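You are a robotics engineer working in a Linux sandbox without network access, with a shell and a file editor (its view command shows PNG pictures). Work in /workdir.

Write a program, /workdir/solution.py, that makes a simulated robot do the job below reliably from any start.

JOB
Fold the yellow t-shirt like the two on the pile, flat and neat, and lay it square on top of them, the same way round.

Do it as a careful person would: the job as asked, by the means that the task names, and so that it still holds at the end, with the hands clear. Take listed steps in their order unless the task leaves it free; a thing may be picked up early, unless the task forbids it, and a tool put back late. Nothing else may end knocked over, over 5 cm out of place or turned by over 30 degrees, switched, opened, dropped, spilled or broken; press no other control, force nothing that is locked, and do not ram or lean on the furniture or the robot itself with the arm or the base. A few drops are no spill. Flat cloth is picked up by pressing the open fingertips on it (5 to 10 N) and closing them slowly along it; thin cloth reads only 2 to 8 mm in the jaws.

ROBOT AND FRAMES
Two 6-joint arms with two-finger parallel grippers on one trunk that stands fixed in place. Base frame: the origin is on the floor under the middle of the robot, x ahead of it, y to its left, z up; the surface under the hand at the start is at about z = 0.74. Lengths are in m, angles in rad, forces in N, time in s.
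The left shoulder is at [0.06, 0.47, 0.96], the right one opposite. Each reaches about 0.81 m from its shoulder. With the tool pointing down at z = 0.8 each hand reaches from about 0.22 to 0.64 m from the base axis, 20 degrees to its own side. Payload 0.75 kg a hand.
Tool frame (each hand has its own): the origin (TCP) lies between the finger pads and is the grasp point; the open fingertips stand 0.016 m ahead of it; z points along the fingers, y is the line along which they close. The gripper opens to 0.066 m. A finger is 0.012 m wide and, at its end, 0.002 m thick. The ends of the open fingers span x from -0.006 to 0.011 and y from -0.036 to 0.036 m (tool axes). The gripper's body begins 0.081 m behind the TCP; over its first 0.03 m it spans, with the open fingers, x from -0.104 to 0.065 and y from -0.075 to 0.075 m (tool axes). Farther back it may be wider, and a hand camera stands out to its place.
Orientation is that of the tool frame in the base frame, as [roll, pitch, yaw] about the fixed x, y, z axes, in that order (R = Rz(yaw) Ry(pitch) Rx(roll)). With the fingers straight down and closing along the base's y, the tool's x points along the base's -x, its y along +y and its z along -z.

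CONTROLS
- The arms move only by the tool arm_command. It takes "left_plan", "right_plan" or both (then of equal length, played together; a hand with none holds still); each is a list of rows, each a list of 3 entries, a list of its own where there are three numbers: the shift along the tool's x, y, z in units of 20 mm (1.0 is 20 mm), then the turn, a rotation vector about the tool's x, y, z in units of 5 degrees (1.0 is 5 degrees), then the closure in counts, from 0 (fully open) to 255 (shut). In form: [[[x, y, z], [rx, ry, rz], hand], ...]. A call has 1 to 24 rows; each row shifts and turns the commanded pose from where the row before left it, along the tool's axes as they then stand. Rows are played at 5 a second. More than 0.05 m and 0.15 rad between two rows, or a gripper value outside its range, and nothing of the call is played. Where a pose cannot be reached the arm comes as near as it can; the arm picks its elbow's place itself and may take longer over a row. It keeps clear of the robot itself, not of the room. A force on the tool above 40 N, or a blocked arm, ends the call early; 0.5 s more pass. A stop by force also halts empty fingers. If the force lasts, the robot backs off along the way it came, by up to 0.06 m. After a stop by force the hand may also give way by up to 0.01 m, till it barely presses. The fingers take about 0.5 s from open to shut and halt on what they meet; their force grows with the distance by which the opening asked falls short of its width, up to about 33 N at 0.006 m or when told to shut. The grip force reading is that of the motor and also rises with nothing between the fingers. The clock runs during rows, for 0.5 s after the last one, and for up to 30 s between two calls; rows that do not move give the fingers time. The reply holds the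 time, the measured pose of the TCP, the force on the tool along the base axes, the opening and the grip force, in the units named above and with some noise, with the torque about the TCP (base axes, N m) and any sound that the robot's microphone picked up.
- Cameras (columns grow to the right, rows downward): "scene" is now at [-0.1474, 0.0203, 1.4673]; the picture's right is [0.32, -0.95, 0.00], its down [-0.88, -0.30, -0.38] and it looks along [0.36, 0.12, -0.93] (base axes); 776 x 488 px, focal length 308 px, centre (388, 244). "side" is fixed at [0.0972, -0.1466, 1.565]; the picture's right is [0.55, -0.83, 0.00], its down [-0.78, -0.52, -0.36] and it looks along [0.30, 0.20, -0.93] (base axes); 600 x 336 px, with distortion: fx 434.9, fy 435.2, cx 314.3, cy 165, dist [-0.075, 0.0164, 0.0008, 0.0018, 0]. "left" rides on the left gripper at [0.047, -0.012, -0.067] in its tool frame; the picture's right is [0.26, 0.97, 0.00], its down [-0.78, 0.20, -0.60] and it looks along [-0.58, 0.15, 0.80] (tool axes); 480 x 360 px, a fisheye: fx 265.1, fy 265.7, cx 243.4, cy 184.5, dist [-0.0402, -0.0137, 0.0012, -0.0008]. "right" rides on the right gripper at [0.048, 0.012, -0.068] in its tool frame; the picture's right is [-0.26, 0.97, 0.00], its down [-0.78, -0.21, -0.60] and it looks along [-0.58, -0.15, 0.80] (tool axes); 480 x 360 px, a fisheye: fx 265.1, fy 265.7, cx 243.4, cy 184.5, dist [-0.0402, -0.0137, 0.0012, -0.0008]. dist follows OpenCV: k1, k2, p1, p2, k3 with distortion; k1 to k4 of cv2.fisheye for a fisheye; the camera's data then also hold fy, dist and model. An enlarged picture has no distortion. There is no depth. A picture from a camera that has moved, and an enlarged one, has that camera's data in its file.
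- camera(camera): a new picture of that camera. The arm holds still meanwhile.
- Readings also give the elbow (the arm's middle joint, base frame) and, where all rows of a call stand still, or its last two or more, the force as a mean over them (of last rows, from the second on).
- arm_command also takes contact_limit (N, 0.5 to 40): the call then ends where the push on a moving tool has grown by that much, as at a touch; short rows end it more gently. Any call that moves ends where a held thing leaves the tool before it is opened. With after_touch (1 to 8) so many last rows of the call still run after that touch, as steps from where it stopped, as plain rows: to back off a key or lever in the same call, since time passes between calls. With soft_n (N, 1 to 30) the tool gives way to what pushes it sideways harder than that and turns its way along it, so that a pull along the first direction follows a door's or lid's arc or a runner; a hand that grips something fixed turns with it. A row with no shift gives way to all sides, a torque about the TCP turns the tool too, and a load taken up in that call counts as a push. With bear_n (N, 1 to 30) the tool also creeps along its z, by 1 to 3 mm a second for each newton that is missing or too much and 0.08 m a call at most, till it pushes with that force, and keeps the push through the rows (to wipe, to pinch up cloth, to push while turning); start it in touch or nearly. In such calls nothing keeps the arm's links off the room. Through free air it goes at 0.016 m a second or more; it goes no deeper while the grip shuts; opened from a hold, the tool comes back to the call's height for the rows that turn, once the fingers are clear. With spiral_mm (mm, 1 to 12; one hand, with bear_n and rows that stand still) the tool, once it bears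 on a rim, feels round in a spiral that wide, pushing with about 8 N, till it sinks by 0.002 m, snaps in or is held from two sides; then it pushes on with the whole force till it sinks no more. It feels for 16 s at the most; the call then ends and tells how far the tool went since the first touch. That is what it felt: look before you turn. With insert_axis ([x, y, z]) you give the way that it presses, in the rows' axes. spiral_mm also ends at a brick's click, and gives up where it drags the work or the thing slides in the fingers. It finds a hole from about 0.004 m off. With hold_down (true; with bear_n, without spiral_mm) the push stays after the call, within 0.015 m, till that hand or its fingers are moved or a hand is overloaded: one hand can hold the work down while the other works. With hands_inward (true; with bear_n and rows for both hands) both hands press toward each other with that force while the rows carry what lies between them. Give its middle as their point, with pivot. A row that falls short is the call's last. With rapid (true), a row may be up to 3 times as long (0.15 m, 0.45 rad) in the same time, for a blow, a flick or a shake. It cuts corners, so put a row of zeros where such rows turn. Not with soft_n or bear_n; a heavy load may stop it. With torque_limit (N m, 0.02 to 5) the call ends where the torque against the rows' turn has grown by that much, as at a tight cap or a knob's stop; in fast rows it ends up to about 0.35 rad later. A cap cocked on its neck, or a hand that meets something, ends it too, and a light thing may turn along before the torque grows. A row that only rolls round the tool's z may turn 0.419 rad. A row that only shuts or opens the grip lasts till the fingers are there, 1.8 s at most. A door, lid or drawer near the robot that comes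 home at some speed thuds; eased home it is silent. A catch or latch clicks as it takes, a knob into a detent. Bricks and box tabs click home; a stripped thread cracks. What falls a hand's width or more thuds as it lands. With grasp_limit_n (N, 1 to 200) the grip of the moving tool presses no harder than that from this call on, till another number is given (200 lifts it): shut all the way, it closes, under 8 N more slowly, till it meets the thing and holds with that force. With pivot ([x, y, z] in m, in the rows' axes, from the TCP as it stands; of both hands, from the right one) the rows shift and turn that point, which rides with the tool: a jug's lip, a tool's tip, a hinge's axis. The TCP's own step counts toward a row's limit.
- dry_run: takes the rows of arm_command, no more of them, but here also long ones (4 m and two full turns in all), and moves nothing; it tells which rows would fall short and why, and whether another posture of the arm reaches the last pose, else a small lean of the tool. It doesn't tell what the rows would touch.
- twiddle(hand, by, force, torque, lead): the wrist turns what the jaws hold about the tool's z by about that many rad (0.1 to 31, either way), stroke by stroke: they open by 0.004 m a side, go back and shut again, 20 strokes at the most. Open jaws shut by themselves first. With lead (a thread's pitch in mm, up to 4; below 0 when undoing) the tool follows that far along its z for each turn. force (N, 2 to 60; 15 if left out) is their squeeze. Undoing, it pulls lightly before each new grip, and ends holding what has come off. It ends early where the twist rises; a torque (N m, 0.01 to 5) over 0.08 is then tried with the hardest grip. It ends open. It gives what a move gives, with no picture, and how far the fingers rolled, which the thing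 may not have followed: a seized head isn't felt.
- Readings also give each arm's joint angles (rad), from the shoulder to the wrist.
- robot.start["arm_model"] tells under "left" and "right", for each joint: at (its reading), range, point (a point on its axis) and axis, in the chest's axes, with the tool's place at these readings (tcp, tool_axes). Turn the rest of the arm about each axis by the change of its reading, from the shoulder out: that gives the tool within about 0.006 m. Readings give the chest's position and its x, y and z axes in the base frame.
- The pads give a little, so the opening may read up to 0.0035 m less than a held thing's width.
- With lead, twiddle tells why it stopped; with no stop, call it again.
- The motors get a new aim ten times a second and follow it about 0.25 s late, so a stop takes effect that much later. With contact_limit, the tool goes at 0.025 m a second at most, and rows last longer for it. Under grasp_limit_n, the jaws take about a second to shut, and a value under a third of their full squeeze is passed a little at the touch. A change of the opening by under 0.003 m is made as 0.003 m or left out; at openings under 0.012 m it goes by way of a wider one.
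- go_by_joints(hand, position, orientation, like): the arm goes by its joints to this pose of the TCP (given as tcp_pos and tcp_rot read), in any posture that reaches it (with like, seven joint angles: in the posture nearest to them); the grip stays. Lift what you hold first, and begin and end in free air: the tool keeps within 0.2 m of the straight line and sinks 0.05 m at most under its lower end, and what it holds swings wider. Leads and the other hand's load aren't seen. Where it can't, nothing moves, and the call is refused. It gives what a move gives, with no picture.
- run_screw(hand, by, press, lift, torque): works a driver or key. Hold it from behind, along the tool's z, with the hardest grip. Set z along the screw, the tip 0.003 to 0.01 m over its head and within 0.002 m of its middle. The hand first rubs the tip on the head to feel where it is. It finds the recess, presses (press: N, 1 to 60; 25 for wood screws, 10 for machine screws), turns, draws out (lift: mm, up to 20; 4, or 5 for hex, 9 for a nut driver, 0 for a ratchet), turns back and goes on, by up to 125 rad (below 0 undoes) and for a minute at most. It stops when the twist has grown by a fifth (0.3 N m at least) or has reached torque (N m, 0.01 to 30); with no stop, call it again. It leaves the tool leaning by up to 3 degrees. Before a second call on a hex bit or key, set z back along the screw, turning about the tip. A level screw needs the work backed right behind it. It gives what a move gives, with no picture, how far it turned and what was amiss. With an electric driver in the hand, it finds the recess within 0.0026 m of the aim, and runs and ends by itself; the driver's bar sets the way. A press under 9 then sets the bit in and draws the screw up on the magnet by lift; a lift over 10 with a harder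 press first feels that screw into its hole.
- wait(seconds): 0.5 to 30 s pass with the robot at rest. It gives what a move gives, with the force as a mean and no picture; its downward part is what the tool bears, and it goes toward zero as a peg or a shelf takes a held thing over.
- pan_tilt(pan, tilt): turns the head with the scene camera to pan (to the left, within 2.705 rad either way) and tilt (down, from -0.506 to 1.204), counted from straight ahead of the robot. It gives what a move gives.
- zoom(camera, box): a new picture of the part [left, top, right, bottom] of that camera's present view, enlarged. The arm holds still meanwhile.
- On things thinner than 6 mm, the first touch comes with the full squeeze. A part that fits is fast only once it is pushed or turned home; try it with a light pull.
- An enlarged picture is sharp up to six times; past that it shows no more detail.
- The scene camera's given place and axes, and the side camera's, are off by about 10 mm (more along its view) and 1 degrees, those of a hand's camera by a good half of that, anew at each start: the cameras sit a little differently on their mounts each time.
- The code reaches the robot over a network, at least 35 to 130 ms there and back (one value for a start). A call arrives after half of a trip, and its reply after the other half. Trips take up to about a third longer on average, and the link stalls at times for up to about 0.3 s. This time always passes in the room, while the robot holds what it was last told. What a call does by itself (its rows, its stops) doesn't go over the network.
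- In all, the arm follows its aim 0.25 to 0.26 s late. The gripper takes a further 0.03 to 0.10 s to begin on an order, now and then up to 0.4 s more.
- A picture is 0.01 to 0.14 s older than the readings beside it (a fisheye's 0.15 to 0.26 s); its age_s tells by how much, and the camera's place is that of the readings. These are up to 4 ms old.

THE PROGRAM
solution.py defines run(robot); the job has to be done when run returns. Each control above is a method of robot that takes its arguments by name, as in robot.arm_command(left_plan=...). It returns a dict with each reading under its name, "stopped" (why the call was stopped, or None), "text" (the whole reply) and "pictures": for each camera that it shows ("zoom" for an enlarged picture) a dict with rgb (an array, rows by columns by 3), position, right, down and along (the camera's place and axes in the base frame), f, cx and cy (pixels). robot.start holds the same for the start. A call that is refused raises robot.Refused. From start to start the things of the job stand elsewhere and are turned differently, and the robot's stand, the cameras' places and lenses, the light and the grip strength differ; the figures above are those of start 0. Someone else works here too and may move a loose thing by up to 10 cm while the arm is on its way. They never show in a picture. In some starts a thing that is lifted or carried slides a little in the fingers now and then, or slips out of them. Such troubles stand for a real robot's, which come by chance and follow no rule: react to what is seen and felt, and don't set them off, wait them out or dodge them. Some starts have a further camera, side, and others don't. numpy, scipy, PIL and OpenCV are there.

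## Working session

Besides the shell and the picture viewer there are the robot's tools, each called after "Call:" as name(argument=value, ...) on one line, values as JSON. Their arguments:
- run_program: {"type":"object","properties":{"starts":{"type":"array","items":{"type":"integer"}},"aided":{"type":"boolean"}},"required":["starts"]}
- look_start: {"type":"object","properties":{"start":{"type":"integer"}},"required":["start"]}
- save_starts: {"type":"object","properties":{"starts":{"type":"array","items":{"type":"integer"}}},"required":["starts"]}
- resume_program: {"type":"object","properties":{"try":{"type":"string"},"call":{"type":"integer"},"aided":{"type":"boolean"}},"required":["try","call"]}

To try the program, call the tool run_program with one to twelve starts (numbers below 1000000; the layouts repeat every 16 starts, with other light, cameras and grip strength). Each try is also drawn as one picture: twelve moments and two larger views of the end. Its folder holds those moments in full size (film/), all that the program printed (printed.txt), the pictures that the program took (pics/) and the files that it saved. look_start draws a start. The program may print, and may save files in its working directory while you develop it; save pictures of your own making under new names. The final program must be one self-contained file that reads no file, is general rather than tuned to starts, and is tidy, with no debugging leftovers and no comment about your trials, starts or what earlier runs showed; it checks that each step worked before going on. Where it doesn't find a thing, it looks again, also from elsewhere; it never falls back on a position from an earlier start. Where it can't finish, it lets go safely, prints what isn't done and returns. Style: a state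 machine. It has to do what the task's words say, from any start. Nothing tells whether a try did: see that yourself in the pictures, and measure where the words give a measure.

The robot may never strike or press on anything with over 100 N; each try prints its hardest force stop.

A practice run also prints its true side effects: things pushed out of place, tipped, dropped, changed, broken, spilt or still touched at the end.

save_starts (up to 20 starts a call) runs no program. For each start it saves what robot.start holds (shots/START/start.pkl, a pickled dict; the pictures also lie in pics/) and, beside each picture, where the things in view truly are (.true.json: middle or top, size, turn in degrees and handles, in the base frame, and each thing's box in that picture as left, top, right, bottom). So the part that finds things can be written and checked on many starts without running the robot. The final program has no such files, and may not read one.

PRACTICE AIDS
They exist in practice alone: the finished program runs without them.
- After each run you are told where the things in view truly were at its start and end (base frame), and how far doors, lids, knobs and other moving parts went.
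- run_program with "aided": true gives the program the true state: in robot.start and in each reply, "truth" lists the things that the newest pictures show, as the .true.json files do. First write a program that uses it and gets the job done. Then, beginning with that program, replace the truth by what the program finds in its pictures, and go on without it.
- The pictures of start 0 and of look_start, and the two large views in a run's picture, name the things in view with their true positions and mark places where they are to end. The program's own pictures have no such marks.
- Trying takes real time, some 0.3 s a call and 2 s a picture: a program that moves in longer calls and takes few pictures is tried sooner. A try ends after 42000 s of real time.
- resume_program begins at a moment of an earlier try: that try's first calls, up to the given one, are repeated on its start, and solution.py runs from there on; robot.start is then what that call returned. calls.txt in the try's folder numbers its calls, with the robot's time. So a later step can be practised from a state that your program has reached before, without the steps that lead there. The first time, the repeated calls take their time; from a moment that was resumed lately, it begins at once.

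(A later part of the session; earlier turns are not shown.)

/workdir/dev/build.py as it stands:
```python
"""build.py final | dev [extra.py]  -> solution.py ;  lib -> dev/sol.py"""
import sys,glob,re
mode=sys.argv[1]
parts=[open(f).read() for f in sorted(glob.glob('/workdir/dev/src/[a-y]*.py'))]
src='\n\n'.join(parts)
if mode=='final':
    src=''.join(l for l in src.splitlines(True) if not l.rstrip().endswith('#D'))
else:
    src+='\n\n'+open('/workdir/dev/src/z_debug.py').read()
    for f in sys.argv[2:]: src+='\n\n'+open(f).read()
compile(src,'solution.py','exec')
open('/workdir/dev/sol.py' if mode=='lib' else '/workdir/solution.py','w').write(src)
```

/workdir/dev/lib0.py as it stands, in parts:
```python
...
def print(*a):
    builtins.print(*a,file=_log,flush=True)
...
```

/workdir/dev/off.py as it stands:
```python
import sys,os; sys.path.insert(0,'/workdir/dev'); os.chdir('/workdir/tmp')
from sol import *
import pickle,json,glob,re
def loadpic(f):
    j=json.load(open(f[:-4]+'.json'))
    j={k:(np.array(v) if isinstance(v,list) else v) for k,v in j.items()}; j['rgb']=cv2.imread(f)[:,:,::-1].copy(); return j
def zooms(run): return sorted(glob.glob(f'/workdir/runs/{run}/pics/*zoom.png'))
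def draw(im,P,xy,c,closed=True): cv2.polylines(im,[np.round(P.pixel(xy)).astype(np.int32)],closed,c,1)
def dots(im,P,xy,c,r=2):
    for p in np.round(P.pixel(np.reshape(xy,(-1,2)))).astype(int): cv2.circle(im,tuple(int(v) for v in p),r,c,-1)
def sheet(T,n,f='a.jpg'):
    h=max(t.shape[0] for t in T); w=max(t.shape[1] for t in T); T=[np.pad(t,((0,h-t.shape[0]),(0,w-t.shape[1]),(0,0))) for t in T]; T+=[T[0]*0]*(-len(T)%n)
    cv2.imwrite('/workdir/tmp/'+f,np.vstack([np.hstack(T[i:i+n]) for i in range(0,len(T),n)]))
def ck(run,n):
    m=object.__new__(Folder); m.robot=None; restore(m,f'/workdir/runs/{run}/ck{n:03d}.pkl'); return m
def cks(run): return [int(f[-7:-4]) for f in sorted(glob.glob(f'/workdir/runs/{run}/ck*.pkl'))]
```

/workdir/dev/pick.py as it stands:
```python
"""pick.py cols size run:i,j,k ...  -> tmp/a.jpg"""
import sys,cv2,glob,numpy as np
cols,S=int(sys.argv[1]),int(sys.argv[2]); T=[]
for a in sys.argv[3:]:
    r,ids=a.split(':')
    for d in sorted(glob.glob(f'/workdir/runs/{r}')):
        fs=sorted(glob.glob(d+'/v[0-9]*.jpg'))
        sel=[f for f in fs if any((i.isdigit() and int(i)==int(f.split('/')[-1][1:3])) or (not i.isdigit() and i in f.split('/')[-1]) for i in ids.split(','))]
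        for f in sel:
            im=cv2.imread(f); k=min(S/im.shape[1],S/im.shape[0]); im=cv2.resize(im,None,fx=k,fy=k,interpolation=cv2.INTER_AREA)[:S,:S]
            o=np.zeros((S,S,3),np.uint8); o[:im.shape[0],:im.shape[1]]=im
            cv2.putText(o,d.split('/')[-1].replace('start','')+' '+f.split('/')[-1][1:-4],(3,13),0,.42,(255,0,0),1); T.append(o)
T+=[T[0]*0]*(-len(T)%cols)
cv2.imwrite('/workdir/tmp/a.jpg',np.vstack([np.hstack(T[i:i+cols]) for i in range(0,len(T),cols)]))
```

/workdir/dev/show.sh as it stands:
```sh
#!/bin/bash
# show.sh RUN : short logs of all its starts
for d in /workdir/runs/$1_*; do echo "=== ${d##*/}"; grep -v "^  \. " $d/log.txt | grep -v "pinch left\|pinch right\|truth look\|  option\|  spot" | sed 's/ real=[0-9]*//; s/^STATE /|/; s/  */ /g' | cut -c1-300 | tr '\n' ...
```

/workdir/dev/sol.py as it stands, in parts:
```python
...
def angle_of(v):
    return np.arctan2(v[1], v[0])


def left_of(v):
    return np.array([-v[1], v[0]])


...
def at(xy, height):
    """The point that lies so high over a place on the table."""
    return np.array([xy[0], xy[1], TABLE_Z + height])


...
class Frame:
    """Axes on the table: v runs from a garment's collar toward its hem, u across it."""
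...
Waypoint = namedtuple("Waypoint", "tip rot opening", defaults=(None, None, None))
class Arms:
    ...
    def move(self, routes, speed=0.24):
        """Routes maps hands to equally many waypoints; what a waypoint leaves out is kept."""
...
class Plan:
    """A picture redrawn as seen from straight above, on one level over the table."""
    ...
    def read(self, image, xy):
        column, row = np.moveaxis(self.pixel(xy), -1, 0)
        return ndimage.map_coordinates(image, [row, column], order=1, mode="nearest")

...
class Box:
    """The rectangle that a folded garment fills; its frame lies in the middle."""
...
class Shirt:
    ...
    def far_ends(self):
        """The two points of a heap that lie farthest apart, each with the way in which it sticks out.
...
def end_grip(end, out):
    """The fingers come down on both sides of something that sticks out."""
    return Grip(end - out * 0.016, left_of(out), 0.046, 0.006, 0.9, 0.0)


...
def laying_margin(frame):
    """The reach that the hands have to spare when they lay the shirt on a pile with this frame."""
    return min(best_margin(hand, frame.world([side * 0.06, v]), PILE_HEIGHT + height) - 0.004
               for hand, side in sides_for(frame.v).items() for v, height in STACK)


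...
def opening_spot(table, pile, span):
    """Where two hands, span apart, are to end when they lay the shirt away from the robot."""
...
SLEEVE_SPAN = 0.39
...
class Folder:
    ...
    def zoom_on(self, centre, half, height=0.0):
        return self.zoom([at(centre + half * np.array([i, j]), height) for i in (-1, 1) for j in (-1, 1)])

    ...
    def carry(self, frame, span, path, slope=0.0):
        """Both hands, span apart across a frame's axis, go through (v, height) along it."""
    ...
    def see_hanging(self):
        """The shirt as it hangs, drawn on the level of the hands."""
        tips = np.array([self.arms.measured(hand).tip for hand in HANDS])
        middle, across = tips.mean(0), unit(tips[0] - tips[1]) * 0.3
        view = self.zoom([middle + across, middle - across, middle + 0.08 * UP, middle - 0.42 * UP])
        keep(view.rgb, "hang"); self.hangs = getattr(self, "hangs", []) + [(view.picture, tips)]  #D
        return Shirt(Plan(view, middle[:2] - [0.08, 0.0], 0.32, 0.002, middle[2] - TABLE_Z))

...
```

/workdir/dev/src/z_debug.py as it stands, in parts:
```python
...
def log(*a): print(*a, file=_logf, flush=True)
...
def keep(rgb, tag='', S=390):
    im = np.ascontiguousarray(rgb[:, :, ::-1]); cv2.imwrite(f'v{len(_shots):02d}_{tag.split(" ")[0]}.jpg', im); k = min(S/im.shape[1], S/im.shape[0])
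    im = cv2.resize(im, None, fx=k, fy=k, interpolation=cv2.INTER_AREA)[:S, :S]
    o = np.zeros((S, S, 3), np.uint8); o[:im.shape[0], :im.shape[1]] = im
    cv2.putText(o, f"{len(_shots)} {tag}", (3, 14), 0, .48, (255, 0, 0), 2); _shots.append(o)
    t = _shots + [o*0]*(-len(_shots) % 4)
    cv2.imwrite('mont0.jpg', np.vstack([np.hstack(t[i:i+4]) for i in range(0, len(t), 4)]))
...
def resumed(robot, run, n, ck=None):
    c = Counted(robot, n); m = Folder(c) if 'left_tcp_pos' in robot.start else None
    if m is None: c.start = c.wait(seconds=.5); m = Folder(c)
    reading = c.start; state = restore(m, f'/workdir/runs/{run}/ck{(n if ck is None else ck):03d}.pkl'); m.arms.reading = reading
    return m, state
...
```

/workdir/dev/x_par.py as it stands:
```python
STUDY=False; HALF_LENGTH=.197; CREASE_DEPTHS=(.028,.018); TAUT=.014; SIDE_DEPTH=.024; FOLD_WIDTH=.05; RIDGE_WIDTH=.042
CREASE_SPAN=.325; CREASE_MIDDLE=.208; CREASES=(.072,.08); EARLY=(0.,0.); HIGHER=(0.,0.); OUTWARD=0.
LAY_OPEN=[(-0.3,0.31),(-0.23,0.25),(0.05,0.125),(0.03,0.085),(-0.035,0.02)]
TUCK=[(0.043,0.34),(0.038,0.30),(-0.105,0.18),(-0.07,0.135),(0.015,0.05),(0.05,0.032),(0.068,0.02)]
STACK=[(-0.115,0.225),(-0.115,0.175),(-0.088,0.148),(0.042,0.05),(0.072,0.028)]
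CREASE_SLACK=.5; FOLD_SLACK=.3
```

```bash
cd /workdir; dev/show.sh 021 | cut -c1-900; grep "TEXT" runs/021_start45/log.txt | cut -c1-300
```

```text
=== 021_start45

|assess call=29 t=30.7  pile ends [29.476 33.107 37.216 33.585] [0.793 0.88 1.573 0.753]  pile ends [28.275 33.674 38.517 33.118] [0.75 0.813 1.696 0.741]  hem 0.68 area 0.047 print False frame [0.126 0.137] [ 0.979 -0.203]  upper 0.42 |open_heap call=33 t=33.4  TEXT ['time_s: 39.8', "left joints allow a turn about the tool's z of: [2.269, -4.014]", "right joints allow a turn about the tool's z of: [3.665, -2.269]", 'stops so far: 1, the hardest at 50 N', 'stopped in row 6 (right hand): the force on the tool passed its limit at 50 N (the readings are from  |spread call=38 t=40.8 |lay_open call=43 t=45.5 
|assess call=45 t=50.7  pile ends [30.131 33.255 37.505 34.382] [0.813 0.848 1.595 0.745]  pile ends [28.543 33.745 38.322 33.121] [0.736 0.829 1.692 0.744]  hem 0.66 area 0.064 print False frame [0.201 0.09 ] [ 0.999 -0.05 ]  upper 0.59 |hang_by_sleeves call=49 t=53.8  TEXT ['time_s: 60.3', "left joints allow a turn about the tool's z of: [4.189, -1.92]", "right joints allow a turn about the tool's z of: [3.142, -2.793]", 'stops so far: 2, the hardest at 51 N', 'stopped in row 4 (left hand): the force on the tool passed its limit at 51 N (the readings are from af |spread call=54 t=61.2 |lay_open call=61 t=68.3 
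|assess call=63 t=73.6  pile ends [30.059 33.439 37.247 33.867] [0.837 0.863 1.575 0.725]  pile ends [28.473 33.818 38.579 33.233] [0.746 0.837 1.693 0.724]  hem 0.60 area 0.054 print False frame [0.778 0.125] [-0.993 -0.12 ]  upper 0.57 |hang_by_sleeves call=67 t=76.5  TEXT ['time_s: 82.8', "left joints allow a turn about the tool's z of: [4.189, -1.92]", "right joints allow a turn about the tool's z of: [2.967, -3.142]", 'stops so far: 3, the hardest at 52 N', 'stopped in row 5 (left hand): the force on the tool passed its limit at 52 N (the readings are from af |spread call=72 t=83.7 |lay_open call=78 t=90.4 
|assess call=80 t=95.6  pile ends [30.109 33.159 36.921 33.872] [0.788 0.845 1.637 0.729]  pile ends [28.564 33.755 38.294 33.102] [0.755 0.827 1.681 0.736]  hem 0.80 area 0.053 print False frame [0.805 0.168] [-0.999 -0.054]  upper 0.46 |open_heap call=84 t=98.6 |spread call=88 t=106.0 |lay_open call=94 t=111.7 
|assess call=96 t=116.9  pile ends [29.478 33.098 37.204 33.585] [0.816 0.855 1.572 0.756]  pile ends [28.144 34.141 38.431 32.434] [0.751 0.818 1.692 0.739]  hem 0.71 area 0.051 print False frame [0.214 0.065] [0.991 0.132]  upper 0.55 |hang_by_sleeves call=100 t=120.0 |spread call=104 t=127.3 |lay_open call=110 t=133.6 
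|assess call=112 t=138.8  pile ends [29.489 33.101 37.246 33.633] [0.828 0.82 1.591 0.761]  pile ends [28.399 34.145 38.436 32.691] [0.756 0.82 1.687 0.737]  hem 0.81 area 0.059 print False frame [0.788 0.156] [-0.994 -0.112]  upper 0.49 |open_heap call=116 t=141.8  TEXT ['time_s: 148.2', "left joints allow a turn about the tool's z of: [1.92, -4.189]", "right joints allow a turn about the tool's z of: [3.316, -2.618]", 'stops so far: 4, the hardest at 52 N', 'stopped in row 5 (left hand): the force on the tool passed its limit at 52 N (the readings are from a |spread call=121 t=149.7 |lay_open call=125 t=153.6 
|assess call=127 t=158.8  pile ends [30.137 33.165 37.41 34.382] [0.793 0.841 1.631 0.736]  pile ends [28.367 33.677 38.331 33.02 ] [0.729 0.847 1.698 0.725]  hem 0.81 area 0.059 print False frame [0.804 0.124] [-0.998 0.06 ]  upper 0.54 |hang_by_sleeves call=131 t=161.9 |spread call=135 t=169.6 |lay_open call=140 t=175.4 
|assess call=142 t=180.7  pile ends [30.214 33.485 37.252 33.981] [0.802 0.858 1.61 0.729]  pile ends [28.42 34.005 38.473 32.888] [0.766 0.823 1.68 0.731]  hem 0.85 area 0.060 print False frame [0.785 0.112] [-0.998 0.056]  upper 0.52 |open_heap call=146 t=183.7  TEXT ['time_s: 190.0', "left joints allow a turn about the tool's z of: [2.094, -4.014]", "right joints allow a turn about the tool's z of: [4.014, -1.92]", 'stops so far: 5, the hardest at 52 N', 'stopped in row 5 (left hand): the force on the tool passed its limit at 49 N (the readings are from a |spread call=151 t=191.5 |lay_open call=155 t=195.3 
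|assess call=157 t=200.6  pile ends [29.979 33.032 37.408 34.354] [0.798 0.862 1.566 0.775]  pile ends [28.484 33.741 38.464 33.207] [0.778 0.804 1.685 0.733]  hem 0.84 area 0.061 print False frame [0.797 0.13 ] [-1. 0.016]  collar 0.0011 at [0.032 0.197] [-1. 0.016] |hang_by_hem call=161 t=203.5  TEXT ['time_s: 210.0', "left joints allow a turn about the tool's z of: [1.571, -4.363]", "right joints allow a turn about the tool's z of: [3.316, -2.618]", 'stops so far: 6, the hardest at 52 N', 'stopped in row 5 (left hand): the force on the tool passed its limit at 50 N (the readings are from  Traceback (most recent call last):  File "solution.py", line 1335, in go  state = state()  File "solution.py", line 1087, in hang_by_hem  held = self.pinch(self.for_both([edge_grip(frame.world([side * HEM_GRIP, LENGTH]), frame.v) for side in SIDES]))  File "solution.py", line 949, in pinch  self.chec
   TEXT ['time_s: 39.8', "left joints allow a turn about the tool's z of: [2.269, -4.014]", "right joints allow a turn about the tool's z of: [3.665, -2.269]", 'stops so far: 1, the hardest at 50 N', 'stopped in row 6 (right hand): the force on the tool passed its limit at 50 N (the readings are fro
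   TEXT ['time_s: 60.3', "left joints allow a turn about the tool's z of: [4.189, -1.92]", "right joints allow a turn about the tool's z of: [3.142, -2.793]", 'stops so far: 2, the hardest at 51 N', 'stopped in row 4 (left hand): the force on the tool passed its limit at 51 N (the readings are from 
   TEXT ['time_s: 82.8', "left joints allow a turn about the tool's z of: [4.189, -1.92]", "right joints allow a turn about the tool's z of: [2.967, -3.142]", 'stops so far: 3, the hardest at 52 N', 'stopped in row 5 (left hand): the force on the tool passed its limit at 52 N (the readings are from 
   TEXT ['time_s: 148.2', "left joints allow a turn about the tool's z of: [1.92, -4.189]", "right joints allow a turn about the tool's z of: [3.316, -2.618]", 'stops so far: 4, the hardest at 52 N', 'stopped in row 5 (left hand): the force on the tool passed its limit at 52 N (the readings are from
   TEXT ['time_s: 190.0', "left joints allow a turn about the tool's z of: [2.094, -4.014]", "right joints allow a turn about the tool's z of: [4.014, -1.92]", 'stops so far: 5, the hardest at 52 N', 'stopped in row 5 (left hand): the force on the tool passed its limit at 49 N (the readings are from
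   TEXT ['time_s: 210.0', "left joints allow a turn about the tool's z of: [1.571, -4.363]", "right joints allow a turn about the tool's z of: [3.316, -2.618]", 'stops so far: 6, the hardest at 52 N', 'stopped in row 5 (left hand): the force on the tool passed its limit at 50 N (the readings are fro
```

View /workdir/runs/021_start45/mont0.jpg

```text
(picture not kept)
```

```bash
cd /workdir; grep -B3 -A1 "TEXT" runs/021_start45/log.txt | grep -v TEXT | grep "^  \. " | cut -c1-170 | head -24; echo; grep -c "passed its limit" runs/019_*/log.txt runs/020_*/log.txt | tr '\n' ' '; echo; grep -h -B2 "STATE take_strip\|STATE stretch_crease\|STATE lay_on_pile" runs/020_*/log.txt | grep "n=[345] " | cut -c1-170 | head -30
```

```text
  . t=36.9 real=417 n=11 l:[0.342 0.225 0.791] lag[2 0 6] F[0 0 3] o=45.8 r:[ 0.455 -0.113  0.787] lag[-1 -2  2] F[-8 -6  2] o=46.4
  . t=38.1 real=427 n=3 l:[0.343 0.223 0.744] lag[ 5 -2  6] F[2 0 5] o=45.8 r:[ 0.458 -0.111  0.744] lag[ 0 -1  6] F[-8 -8 10] o=46.4
  . t=39.8 real=462 n=9 l:[0.345 0.223 0.743] lag[  3  -6 -27] F[0 1 2] o=17.7 r:[ 0.451 -0.108  0.744] lag[ -1   0 -26] F[0 0 1] o=23.2
  . t=40.8 real=488 n=2 l:[0.342 0.226 0.766] lag[ 0 -2 -4] F[ 5 -4 -6] o=4.9 r:[ 0.449 -0.108  0.758] lag[ -3   0 -12] F[ 6  4 -6] o=2.9
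  . t=57.7 real=684 n=13 l:[0.391 0.237 0.789] lag[0 1 4] F[0 0 3] o=39.7 r:[ 0.564 -0.07   0.787] lag[-2 -3  2] F[-12  -9   3] o=40.0
  . t=58.9 real=696 n=3 l:[0.391 0.236 0.743] lag[0 0 3] F[0 0 4] o=39.7 r:[ 0.568 -0.065  0.747] lag[ 1 -1  7] F[-12  -9   8] o=40.0
  . t=60.3 real=718 n=9 l:[0.391 0.237 0.742] lag[  1  22 -28] F[-1  2  1] o=36.8 r:[ 0.569 -0.062  0.747] lag[ 15 -13 -23] F[15 10  1] o=32.2
  . t=61.2 real=735 n=2 l:[0.386 0.219 0.762] lag[-5  4 -8] F[-1  0 -7] o=2.3 r:[ 0.553 -0.052  0.757] lag[ -1  -3 -13] F[16 12 -6] o=2.0
  . t=80.1 real=960 n=12 l:[0.481 0.265 0.787] lag[-1  0  2] F[-4  2  3] o=40.3 r:[ 0.494 -0.106  0.79 ] lag[ 1 -6  5] F[-8 -8  2] o=40.0
  . t=81.3 real=973 n=3 l:[0.483 0.263 0.743] lag[ 0 -2  3] F[-2  0  4] o=40.3 r:[ 0.492 -0.1    0.746] lag[ 1 -4  6] F[-8 -6  6] o=40.0
  . t=82.8 real=998 n=9 l:[0.485 0.263 0.742] lag[ -3  17 -28] F[ 3 -2 -1] o=33.9 r:[ 0.492 -0.095  0.745] lag[ 11 -17 -25] F[2 1 1] o=23.8
  . t=83.7 real=1019 n=2 l:[0.483 0.254 0.757] lag[ -6   8 -13] F[-1  0 -7] o=3.2 r:[ 0.478 -0.084  0.755] lag[ -3  -6 -15] F[ 0  2 -7] o=2.3
  . t=145.4 real=1789 n=12 l:[0.499 0.326 0.79 ] lag[-2  6  5] F[-3  1  3] o=45.5 r:[ 0.48  -0.087  0.788] lag[ 0 -3  3] F[-9 -8  2] o=46.4
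  . t=146.7 real=1800 n=3 l:[0.5   0.322 0.742] lag[-2  7  4] F[-6  2  8] o=45.8 r:[ 0.483 -0.084  0.745] lag[ 3 -2  7] F[-9 -7  7] o=46.4
  . t=148.2 real=1828 n=9 l:[0.492 0.317 0.741] lag[-14  -2 -29] F[-5  1  6] o=26.4 r:[ 0.484 -0.081  0.745] lag[  8  -2 -25] F[-1 -2  2] o=27.5
  . t=149.7 real=1860 n=2 l:[0.504 0.321 0.76 ] lag[ -2   2 -10] F[-2  0 -7] o=4.6 r:[ 0.475 -0.081  0.759] lag[ -1  -2 -11] F[10  9 -8] o=3.5
  . t=187.3 real=2681 n=12 l:[0.498 0.321 0.789] lag[1 3 4] F[-7  3  3] o=46.1 r:[ 0.499 -0.094  0.789] lag[-2 -2  4] F[-11  -7   3] o=45.8
  . t=188.5 real=2693 n=3 l:[0.5   0.318 0.742] lag[3 3 4] F[-9  4  8] o=46.1 r:[ 0.504 -0.09   0.745] lag[0 0 7] F[-10  -7   7] o=45.8
  . t=190.0 real=2717 n=9 l:[0.496 0.314 0.742] lag[ -6  -4 -28] F[-2  0  3] o=32.2 r:[ 0.504 -0.088  0.744] lag[  7   1 -26] F[-4 -2  3] o=27.3
  . t=191.5 real=2745 n=2 l:[0.496 0.319 0.759] lag[ -6   1 -11] F[ 0  0 -8] o=4.9 r:[ 0.498 -0.092  0.76 ] lag[  0  -3 -10] F[13  9 -6] o=3.5
  . t=207.4 real=2944 n=13 l:[0.418 0.261 0.787] lag[1 3 2] F[-4  2  5] o=40.0 r:[0.415 0.009 0.786] lag[ 2 -4  1] F[ -7 -10   2] o=40.6
  . t=208.6 real=2955 n=3 l:[0.42  0.259 0.744] lag[4 2 4] F[-1  2  7] o=40.0 r:[0.413 0.013 0.745] lag[ 1 -3  5] F[ -8 -13   8] o=40.6
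  . t=210.0 real=2977 n=9 l:[0.418 0.258 0.744] lag[-17  -2 -26] F[-2  1  3] o=37.4 r:[0.41  0.016 0.744] lag[-20   4 -26] F[0 2 2] o=24.4
  . t=210.9 real=3006 n=2 l:[0.43  0.262 0.761] lag[-6  2 -9] F[-1  1 -7] o=0.6 r:[0.43  0.004 0.756] lag[ -1  -8 -14] F[ 2  2 -7] o=0.3

runs/019_start24/log.txt:0 runs/019_start29/log.txt:0 runs/019_start30/log.txt:0 runs/019_start32/log.txt:0 runs/019_start35/log.txt:0 runs/019_start41/log.txt:0 runs/020_start20/log.txt:0 runs/020_start45/log.txt:0 runs/020_start47/log.txt:0 runs/020_start49/log.txt:2 runs/020_start50/log.txt:0 runs/020_start53/log.txt:0 runs/020_start54/log.txt:0 runs/020_start55/log.txt:3 runs/020_start56/log.txt:0 runs/020_start57/log.txt:0 runs/020_start59/log.txt:0 runs/020_start60/log.txt:0 
  . t=41.1 real=602 n=3 l:[0.592 0.037 0.747] lag[ 2 -2  9] F[-10  10  10] o=41.6 r:[0.368 0.039 0.749] lag[ 4  1 11] F[ -4 -10  11] o=42.6
  . t=65.3 real=1174 n=3 l:[0.451 0.177 0.746] lag[ 1 -2  8] F[-8  3 11] o=50.2 r:[0.453 0.057 0.741] lag[ 1 -1  3] F[-10 -10   6] o=50.2
  . t=41.0 real=734 n=3 l:[0.569 0.085 0.746] lag[ 1 -1  8] F[-8  6  9] o=42.2 r:[0.386 0.078 0.747] lag[ 5 -1  9] F[ -6 -13   9] o=42.5
  . t=64.9 real=1355 n=3 l:[0.46  0.172 0.746] lag[ 0 -1  8] F[-7  4 10] o=50.3 r:[0.463 0.05  0.745] lag[1 1 7] F[-11 -12   8] o=49.6
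  . t=42.1 real=718 n=3 l:[0.573 0.023 0.745] lag[ 1 -2  7] F[-10  12   9] o=42.0 r:[0.338 0.045 0.745] lag[2 0 7] F[ -5 -12  10] o=42.2
  . t=79.2 real=1408 n=3 l:[0.448 0.166 0.754] lag[ 3 -6 16] F[-9  6 19] o=50.2 r:[0.44  0.063 0.753] lag[ 2  5 15] F[-8 -8 13] o=50.5
  . t=41.9 real=688 n=3 l:[0.59  0.114 0.743] lag[-3 -3  5] F[-12   9   7] o=42.5 r:[0.347 0.138 0.749] lag[ 1  3 11] F[ -5 -14  10] o=41.8
  . t=67.3 real=1315 n=3 l:[0.475 0.196 0.746] lag[-1 -4  8] F[-4  3 10] o=50.2 r:[0.479 0.065 0.742] lag[-1  1  4] F[-10 -10   7] o=49.9
  . t=42.6 real=736 n=3 l:[0.585 0.051 0.745] lag[ 1 -1  7] F[-11  10  10] o=42.2 r:[0.363 0.063 0.746] lag[3 1 8] F[ -6 -14  10] o=42.1
  . t=78.0 real=1418 n=3 l:[0.425 0.169 0.745] lag[ 0 -3  7] F[-6  4 10] o=50.5 r:[0.426 0.053 0.753] lag[ 5  1 15] F[ -7 -10  14] o=50.0
  . t=42.4 real=642 n=3 l:[0.586 0.082 0.745] lag[3 1 7] F[-10   9   8] o=42.5 r:[0.357 0.088 0.744] lag[ 0 -1  6] F[ -6 -16   8] o=42.2
  . t=66.4 real=1228 n=3 l:[0.449 0.185 0.747] lag[3 0 9] F[-8  5 13] o=50.7 r:[0.434 0.061 0.744] lag[-2  0  6] F[ -9 -11   7] o=50.7
  . t=40.7 real=606 n=3 l:[0.605 0.109 0.746] lag[-1 -2  8] F[-12  10   9] o=42.5 r:[0.338 0.131 0.748] lag[ 3  2 10] F[ -4 -11   8] o=42.0
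  . t=65.5 real=1192 n=3 l:[0.451 0.174 0.743] lag[-1 -2  5] F[-8  5  8] o=50.5 r:[0.452 0.052 0.75 ] lag[ 3  1 12] F[ -8 -10  10] o=50.5
  . t=39.5 real=710 n=3 l:[0.582 0.045 0.748] lag[ 0 -5 10] F[-11  10  10] o=41.7 r:[0.366 0.049 0.746] lag[ 5 -1  8] F[ -4 -12   9] o=42.0
  . t=62.5 real=1324 n=3 l:[0.443 0.175 0.744] lag[ 1 -2  6] F[-7  5 10] o=50.4 r:[0.443 0.055 0.749] lag[ 4  2 11] F[-9 -9 12] o=50.4
  . t=40.7 real=641 n=3 l:[0.57  0.033 0.744] lag[-1 -3  6] F[-12  13   8] o=42.4 r:[0.372 0.052 0.747] lag[4 1 9] F[ -5 -12  11] o=42.4
  . t=75.9 real=1303 n=3 l:[0.459 0.181 0.746] lag[ 2 -3  8] F[-8  5 12] o=50.6 r:[0.465 0.048 0.743] lag[-2  1  5] F[-11 -11   8] o=49.8
```

```bash
cd /workdir; echo 0 > tmp/cnt; cat >> dev/src/z_debug.py <<'E'
def variant():
    k = int(open('/workdir/tmp/cnt').read()); open('/workdir/tmp/cnt', 'w').write(str(k + 1)); log('VARIANT', k); return k
E
cat > dev/x_e.py <<'E'
def run(robot):
    m,s=resumed(robot,'020_start45',16); k=variant()
    try:
        spot=opening_spot(m.table,m.pile,SLEEVE_SPAN); A=m.arms; L,R=A.aim['left'].tip,A.aim['right'].tip
        if k==0:
            A.move({'left':[Waypoint(at(L,.12)),Waypoint(at((L+R)/2+[0,.08,0],.27))]})
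        if k==1:
            A.move({'right':[Waypoint(at(R,.12)),Waypoint(at((L+R)/2-[0,.08,0],.27))]})
        if k==2:
            A.move({'left':[Waypoint(at(L+[.02,.06,0],.03))],'right':[Waypoint(at(R+[0,-.06,0],.03))]},.12)
        keep(m.zoom_on((L+R)[:2]/2,.25,.1).rgb,'first')
        m.carry(spot,.3 if k==2 else .24,[(-.25,.3)])
        m.carry(spot,.34,[(-.25,.34)]); m.see_hanging()
    except Exception:
        import traceback; log(traceback.format_exc())
E
python3 dev/build.py dev dev/x_par.py dev/x_e.py
```

```text
(no output)
```

Call:
resume_program(try="020_start45", call=16, aided=true)

```text
start 45: the program ran to its end; ended at 23 s after 5 calls; force stops 0; side effects: child tee is still touched; picture: runs/022_start45/film.png
truly, at the start (base frame, m): yellow t-shirt middle [0.327, 0.021, 0.763], its own corners (two of the hem, then the upper outer ends) [[0.236, 0.013, 0.742], [0.298, -0.055, 0.755], [0.37, -0.074, 0.752], [0.305, 0.126, 0.741]], the middle of its top edge [0.429, -0.027, 0.755], 24% lying open; folded blue t-shirt middle [0.348, -0.272, 0.77], turned -72.0 degrees; folded red t-shirt middle [0.351, -0.261, 0.75], turned -75.0 degrees
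truly, at the end (base frame, m): yellow t-shirt middle [0.265, 0.194, 1.024], its own corners (two of the hem, then the upper outer ends) [[0.237, 0.295, 0.902], [0.242, 0.201, 0.916], [0.276, -0.042, 1.076], [0.272, 0.291, 1.068]], the middle of its top edge [0.295, 0.132, 0.927], 18% lying open; folded blue t-shirt middle [0.348, -0.272, 0.77], turned -72.0 degrees; folded red t-shirt middle [0.351, -0.261, 0.75], turned -75.0 degrees
```

Call:
resume_program(try="020_start45", call=16, aided=true)

```text
start 45: the program ran to its end; ended at 23 s after 5 calls; force stops 0; side effects: child tee is still touched; picture: runs/023_start45/film.png
truly, at the start (base frame, m): yellow t-shirt middle [0.327, 0.021, 0.763], its own corners (two of the hem, then the upper outer ends) [[0.236, 0.013, 0.742], [0.298, -0.055, 0.755], [0.37, -0.074, 0.752], [0.305, 0.126, 0.741]], the middle of its top edge [0.429, -0.027, 0.755], 24% lying open; folded blue t-shirt middle [0.348, -0.272, 0.77], turned -72.0 degrees; folded red t-shirt middle [0.351, -0.261, 0.75], turned -75.0 degrees
truly, at the end (base frame, m): yellow t-shirt middle [0.267, 0.193, 1.024], its own corners (two of the hem, then the upper outer ends) [[0.261, 0.287, 0.898], [0.214, 0.204, 0.921], [0.276, -0.041, 1.077], [0.272, 0.291, 1.068]], the middle of its top edge [0.299, 0.13, 0.926], 20% lying open; folded blue t-shirt middle [0.348, -0.272, 0.77], turned -72.0 degrees; folded red t-shirt middle [0.351, -0.261, 0.75], turned -75.0 degrees
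```

Call:
resume_program(try="020_start45", call=16, aided=true)

```text
start 45: the program ran to its end; ended at 22 s after 5 calls; force stops 0; side effects: child tee is still touched; picture: runs/024_start45/film.png
truly, at the start (base frame, m): yellow t-shirt middle [0.327, 0.021, 0.763], its own corners (two of the hem, then the upper outer ends) [[0.236, 0.013, 0.742], [0.298, -0.055, 0.755], [0.37, -0.074, 0.752], [0.305, 0.126, 0.741]], the middle of its top edge [0.429, -0.027, 0.755], 24% lying open; folded blue t-shirt middle [0.348, -0.272, 0.77], turned -72.0 degrees; folded red t-shirt middle [0.351, -0.261, 0.75], turned -75.0 degrees
truly, at the end (base frame, m): yellow t-shirt middle [0.262, 0.191, 1.026], its own corners (two of the hem, then the upper outer ends) [[0.236, 0.282, 0.899], [0.232, 0.175, 0.933], [0.273, -0.042, 1.071], [0.272, 0.29, 1.068]], the middle of its top edge [0.29, 0.132, 0.925], 17% lying open; folded blue t-shirt middle [0.348, -0.272, 0.77], turned -72.0 degrees; folded red t-shirt middle [0.351, -0.261, 0.75], turned -75.0 degrees
```

```bash
cd /workdir; cat runs/02[234]_*/log.txt | cut -c1-170; python3 dev/pick.py 2 560 '02[234]_*:0,1'
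```

```text
VARIANT 0
  . t=20.1 real=127 n=6 l:[0.332 0.104 1.   ] lag[ -5   0 -10] F[-2  1 -6] o=3.8
  . t=22.1 real=177 n=7 l:[0.282 0.239 1.04 ] lag[ 2 -1  0] F[ 7 -5  3] o=3.8 r:[0.279 0.001 1.026] lag[ -1   1 -14] F[ 0  2 -6] o=2.3
  . t=23.2 real=201 n=2 l:[0.275 0.282 1.076] lag[-5 -8 -4] F[ 1 -8 -7] o=3.8 r:[ 0.274 -0.04   1.072] lag[-6 10 -8] F[ 8 20  3] o=2.3
VARIANT 1
  . t=20.1 real=111 n=6 r:[ 0.332 -0.054  0.992] lag[ -6   2 -18] F[ 2  4 -9] o=2.3
  . t=22.1 real=151 n=7 l:[0.279 0.242 1.034] lag[-1  2 -6] F[ 0  0 -5] o=3.8 r:[ 0.279 -0.001  1.04 ] lag[-1 -1  0] F[ -7 -11  -6] o=2.3
  . t=23.1 real=172 n=2 l:[0.275 0.282 1.076] lag[-5 -8 -4] F[ 1 -8 -6] o=3.8 r:[ 0.274 -0.04   1.073] lag[-6 10 -7] F[ 7 19  3] o=2.3
VARIANT 2
  . t=19.5 real=61 n=3 l:[0.315 0.173 0.77 ] lag[-1 -6  0] F[  7 -10  -4] o=3.8 r:[ 0.372 -0.124  0.765] lag[-7  8 -5] F[ 8 10 -6] o=2.3
  . t=21.5 real=94 n=7 l:[0.277 0.268 1.035] lag[-3 -2 -5] F[ 0 -3 -5] o=3.8 r:[ 0.276 -0.029  1.027] lag[ -4   1 -13] F[ 0  4 -6] o=2.3
  . t=22.3 real=107 n=1 l:[0.274 0.282 1.076] lag[-6 -8 -4] F[ 1 -8 -6] o=3.8 r:[ 0.271 -0.04   1.067] lag[ -9  10 -13] F[ 1  9 -5] o=2.3
```

View /workdir/tmp/a.jpg

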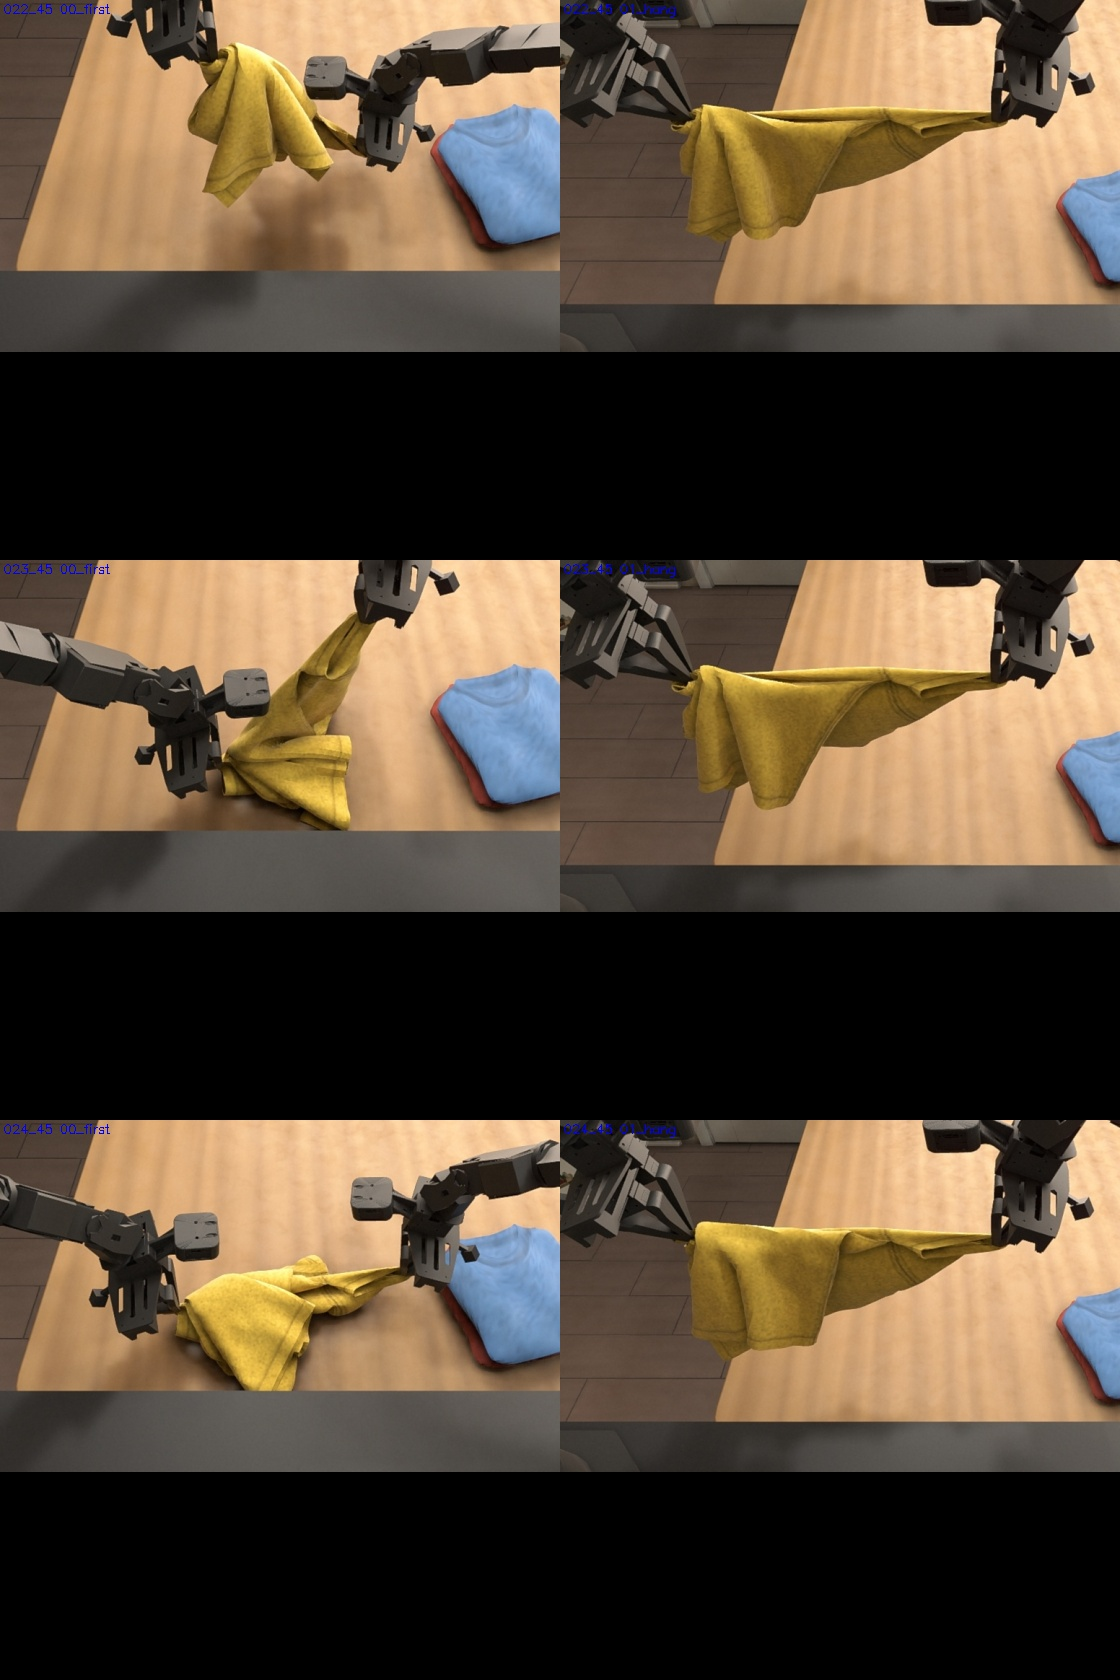

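```bash
cd /workdir; python3 dev/build.py lib dev/x_par.py; cat > tmp/t.py <<'E'
import sys; sys.path.insert(0,'/workdir/dev')
from off import *
T=[]
for run in ['020_start45','019_start30','020_start20','020_start56','020_start60','019_start24']:
    n=[k for k in cks(run) if ck(run,k).state_name=='open_heap'][0]; m=ck(run,n); S=m.shirt
    for end,out in sorted(S.far_ends(),key=lambda e:-e[0][1]):
        P=Plan(S.plan.view,end,.05,.00035,.004); im=P.rgb[:,:,::-1].copy(); g=end_grip(end,out)
        c=S.plan.xy[S.mask]; a=(end-c)@out; b=(c-end)@left_of(out)
        print(run,[int(((np.abs(a-d)<.002)&(np.abs(b)<.035)).sum()*S.plan.cell**2/.004*1000) for d in (0,.004,.008,.012,.016,.02,.024)])
        for s in (-1,1):
            f=g.meet+g.across*(g.lead+s*g.width/2); draw(im,P,np.array([f-out*.0085,f+out*.0085]),(0,0,255))
        draw(im,P,np.array([g.meet-out*.0085,g.meet+out*.0085]),(255,0,0)); dots(im,P,end,(0,255,0)); cv2.putText(im,run,(3,13),0,.45,(255,0,0),1); T.append(im)
sheet(T,6)
E
python3 tmp/t.py
```

```text
020_start45 [8, 17, 24, 34, 47, 60, 62]
020_start45 [8, 23, 30, 35, 39, 50, 52]
019_start30 [5, 14, 25, 33, 41, 56, 65]
019_start30 [7, 16, 27, 31, 42, 53, 58]
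020_start20 [5, 16, 25, 33, 42, 58, 63]
020_start20 [8, 23, 28, 34, 40, 44, 49]
020_start56 [4, 16, 25, 34, 41, 56, 64]
020_start56 [12, 24, 33, 38, 42, 46, 49]
020_start60 [11, 20, 29, 37, 53, 61, 66]
020_start60 [6, 21, 31, 36, 42, 46, 50]
019_start24 [5, 14, 23, 32, 40, 53, 65]
019_start24 [11, 26, 34, 38, 43, 48, 51]
```

View /workdir/tmp/a.jpg

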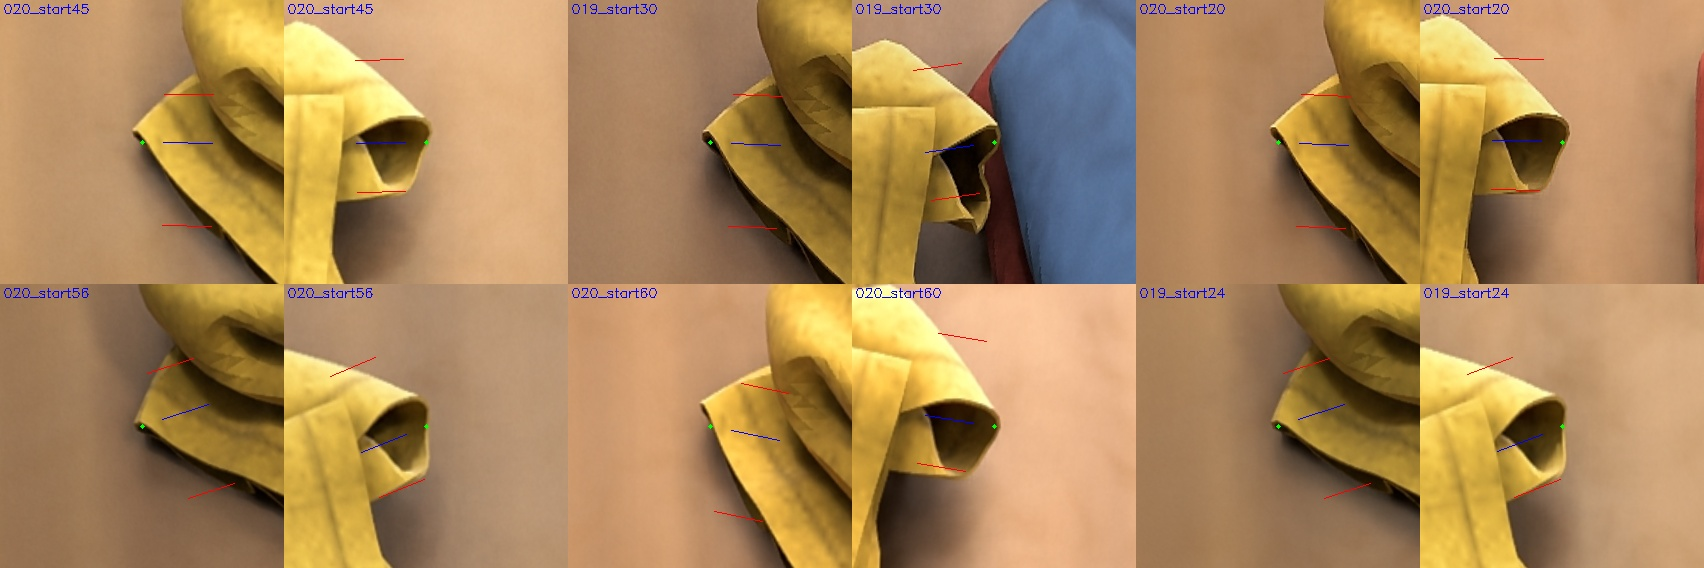

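```bash
cd /workdir
for d in runs/019_* runs/020_*; do echo -n "${d##*/} "; grep -A1 "STATE lay_open" $d/log.txt | sed -n 2p | cut -c22-170; done; cat > tmp/t.py <<'E'
import sys; sys.path.insert(0,'/workdir/dev')
from off import *
L=pickle.load(open('layouts.pkl','rb'))
for n in range(16):
    t,p,h=L[n]; B=Box(p,[-1,0]); print(n,B.frame.origin,np.degrees(angle_of(-B.frame.v)).round(),f'{laying_margin(B.frame):.3f}',[f'{laying_margin(Frame(B.frame.origin-w*B.frame.u,B.frame.v)):.3f}' for w in (.03,.06,.1)])
E
python3 tmp/t.py; grep -A6 "STATE lay_on_pile" runs/020_start49/log.txt | cut -c1-260;  grep "TEXT" runs/020_start49/log.txt | cut -c150-600
```

```text
019_start24 =14 l:[0.494 0.375 0.754] lag[-1  0 -6] F[11  0 -6] o=4.7 r:[ 0.495 -0.017  0.749] lag[  0  -2 -11] F[17 16 -6] o=1.4
019_start29 =14 l:[0.493 0.324 0.751] lag[-2 -1 -9] F[12 -2 -7] o=3.3 r:[ 0.492 -0.067  0.748] lag[ -3  -2 -12] F[16 11 -7] o=2.4
019_start30 =14 l:[0.491 0.271 0.759] lag[ -4 -16  -1] F[10 -7 -2] o=3.1 r:[ 0.481 -0.016  0.75 ] lag[-14  11 -10] F[14 18 -5] o=2.2
019_start32 =14 l:[0.495 0.322 0.752] lag[ 0 -3 -8] F[10 -1 -5] o=3.5 r:[ 0.491 -0.067  0.747] lag[ -4  -2 -13] F[13 10 -5] o=2.4
019_start35 =14 l:[0.492 0.322 0.754] lag[-3 -3 -6] F[12 -2 -6] o=3.9 r:[ 0.491 -0.067  0.748] lag[ -4  -2 -12] F[15 11 -7] o=2.0
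019_start41 =14 l:[0.511 0.318 0.753] lag[-1  1 -7] F[12 -1 -7] o=4.0 r:[ 0.474 -0.073  0.748] lag[ -4  -1 -12] F[12 10 -7] o=2.2
020_start20 =14 l:[0.491 0.311 0.752] lag[-4 -4 -8] F[11 -2 -6] o=2.8 r:[ 0.49  -0.074  0.746] lag[ -5   1 -14] F[14 11 -7] o=2.4
020_start45 n=14 l:[0.494 0.279 0.762] lag[ -1 -14   2] F[11 -8 -2] o=3.8 r:[ 0.484 -0.041  0.752] lag[-11  12  -8] F[14 17 -5] o=2.3
020_start47 =15 l:[0.476 0.353 0.756] lag[-3  1 -4] F[ 8  0 -6] o=4.4 r:[ 0.51  -0.037  0.749] lag[ -2   0 -11] F[18 15 -4] o=2.4
020_start49 =14 l:[0.501 0.297 0.753] lag[-1 -1 -7] F[13 -2 -8] o=3.0 r:[ 0.464 -0.089  0.749] lag[ -4   2 -11] F[12  9 -7] o=3.0
020_start50 =14 l:[0.494 0.381 0.755] lag[-1 -4 -5] F[11 -1 -6] o=3.7 r:[ 0.491 -0.006  0.744] lag[ -4  -1 -16] F[18 17 -7] o=1.9
020_start53 =14 l:[0.492 0.313 0.751] lag[-3 -2 -9] F[12 -2 -7] o=4.1 r:[ 0.493 -0.077  0.748] lag[ -2  -2 -12] F[15 11 -6] o=2.3
020_start54 =14 l:[0.492 0.344 0.755] lag[-3 -1 -5] F[11 -2 -7] o=3.3 r:[ 0.49  -0.048  0.744] lag[ -5  -3 -16] F[15 13 -7] o=2.2
020_start55 =14 l:[0.488 0.166 0.756] lag[-7  1 -4] F[12 -7 -7] o=2.7 r:[ 0.493 -0.227  0.751] lag[-2 -2 -9] F[13  5 -6] o=1.5
020_start56 =14 l:[0.493 0.37  0.754] lag[-2 -5 -6] F[11 -1 -6] o=3.4 r:[ 0.492 -0.016  0.748] lag[ -3  -1 -12] F[17 15 -7] o=1.0
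020_start57 =14 l:[0.489 0.316 0.753] lag[-6  1 -7] F[11 -2 -7] o=3.6 r:[ 0.493 -0.075  0.747] lag[ -2   0 -13] F[14 10 -7] o=1.8
020_start59 =14 l:[0.493 0.313 0.752] lag[-2 -2 -8] F[12 -2 -7] o=3.4 r:[ 0.491 -0.077  0.747] lag[ -4  -2 -13] F[14 12 -6] o=2.3
020_start60 =14 l:[0.491 0.313 0.751] lag[-4 -2 -9] F[10 -2 -6] o=5.4 r:[ 0.494 -0.075  0.748] lag[ -1   0 -12] F[12  9 -5] o=1.9
0 [ 0.355 -0.246] -7.0 0.019 ['0.042', '0.064', '0.093']
1 [ 0.505 -0.319] 15.0 -0.077 ['-0.049', '-0.021', '0.015']
2 [ 0.538 -0.18 ] 17.0 0.010 ['0.036', '0.062', '0.096']
3 [ 0.345 -0.295] 11.0 0.023 ['0.052', '0.080', '0.117']
4 [ 0.399 -0.245] -2.0 0.007 ['0.031', '0.055', '0.085']
5 [ 0.397 -0.277] -1.0 -0.015 ['0.010', '0.035', '0.066']
6 [ 0.403 -0.187] -13.0 0.028 ['0.047', '0.066', '0.089']
7 [ 0.415 -0.45 ] -5.0 -0.182 ['-0.158', '-0.133', '-0.101']
8 [ 0.418 -0.145] -18.0 0.041 ['0.057', '0.071', '0.089']
9 [ 0.375 -0.293] 12.0 0.012 ['0.040', '0.068', '0.105']
10 [ 0.356 -0.332] -40.0 -0.122 ['-0.111', '-0.101', '-0.088']
11 [ 0.34  -0.284] -13.0 -0.019 ['0.003', '0.025', '0.052']
12 [ 0.447 -0.284] 9.0 -0.027 ['-0.001', '0.026', '0.060']
13 [ 0.348 -0.272] 18.0 0.036 ['0.066', '0.096', '0.136']
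14 [ 0.449 -0.237] 10.0 0.011 ['0.038', '0.064', '0.098']
15 [ 0.439 -0.136] 7.0 0.088 ['0.112', '0.136', '0.167']
STATE lay_on_pile call=60 t=81.6 real=1496
  . t=83.3 real=1545 n=5 l:[0.448 0.171 0.996] lag[ -3  -1 -14] F[ 1 -1 -5] o=6.5 r:[0.442 0.058 0.989] lag[ -2   0 -21] F[ 2  1 -5] o=6.5
  . t=86.4 real=1636 n=12 l:[ 0.564 -0.125  1.004] lag[-2 -1 -1] F[-6  5  1] o=6.1 r:[ 0.609 -0.243  1.003] lag[-1  1 -2] F[-22  -3  -5] o=6.5
  . t=90.6 real=1743 n=16 l:[ 0.407 -0.187  0.84 ] lag[16  1 32] F[-2  3  0] o=6.1 r:[ 0.442 -0.299  0.813] lag[8 8 5] F[-9 -2  2] o=6.5
   TEXT ['time_s: 90.6', "left joints allow a turn about the tool's z of: [2.793, -3.142]", "right joints allow a turn about the tool's z of: [5.236, -0.698]", 'stops so far: 1, the hardest at 40 N', 'stopped in row 16 (left hand): the force on the tool passed
   FAILED stopped in row 16 (left hand): the force on the tool passed its limit at 40 N (the readings are from after the stop); the commanded pose is now the measured one
STATE recover call=65 t=90.6 real=1743
 -0.698]", 'stops so far: 1, the hardest at 40 N', 'stopped in row 16 (left hand): the force on the tool passed its limit at 40 N (the readings are from after the stop); the commanded pose is now the measured one']
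```

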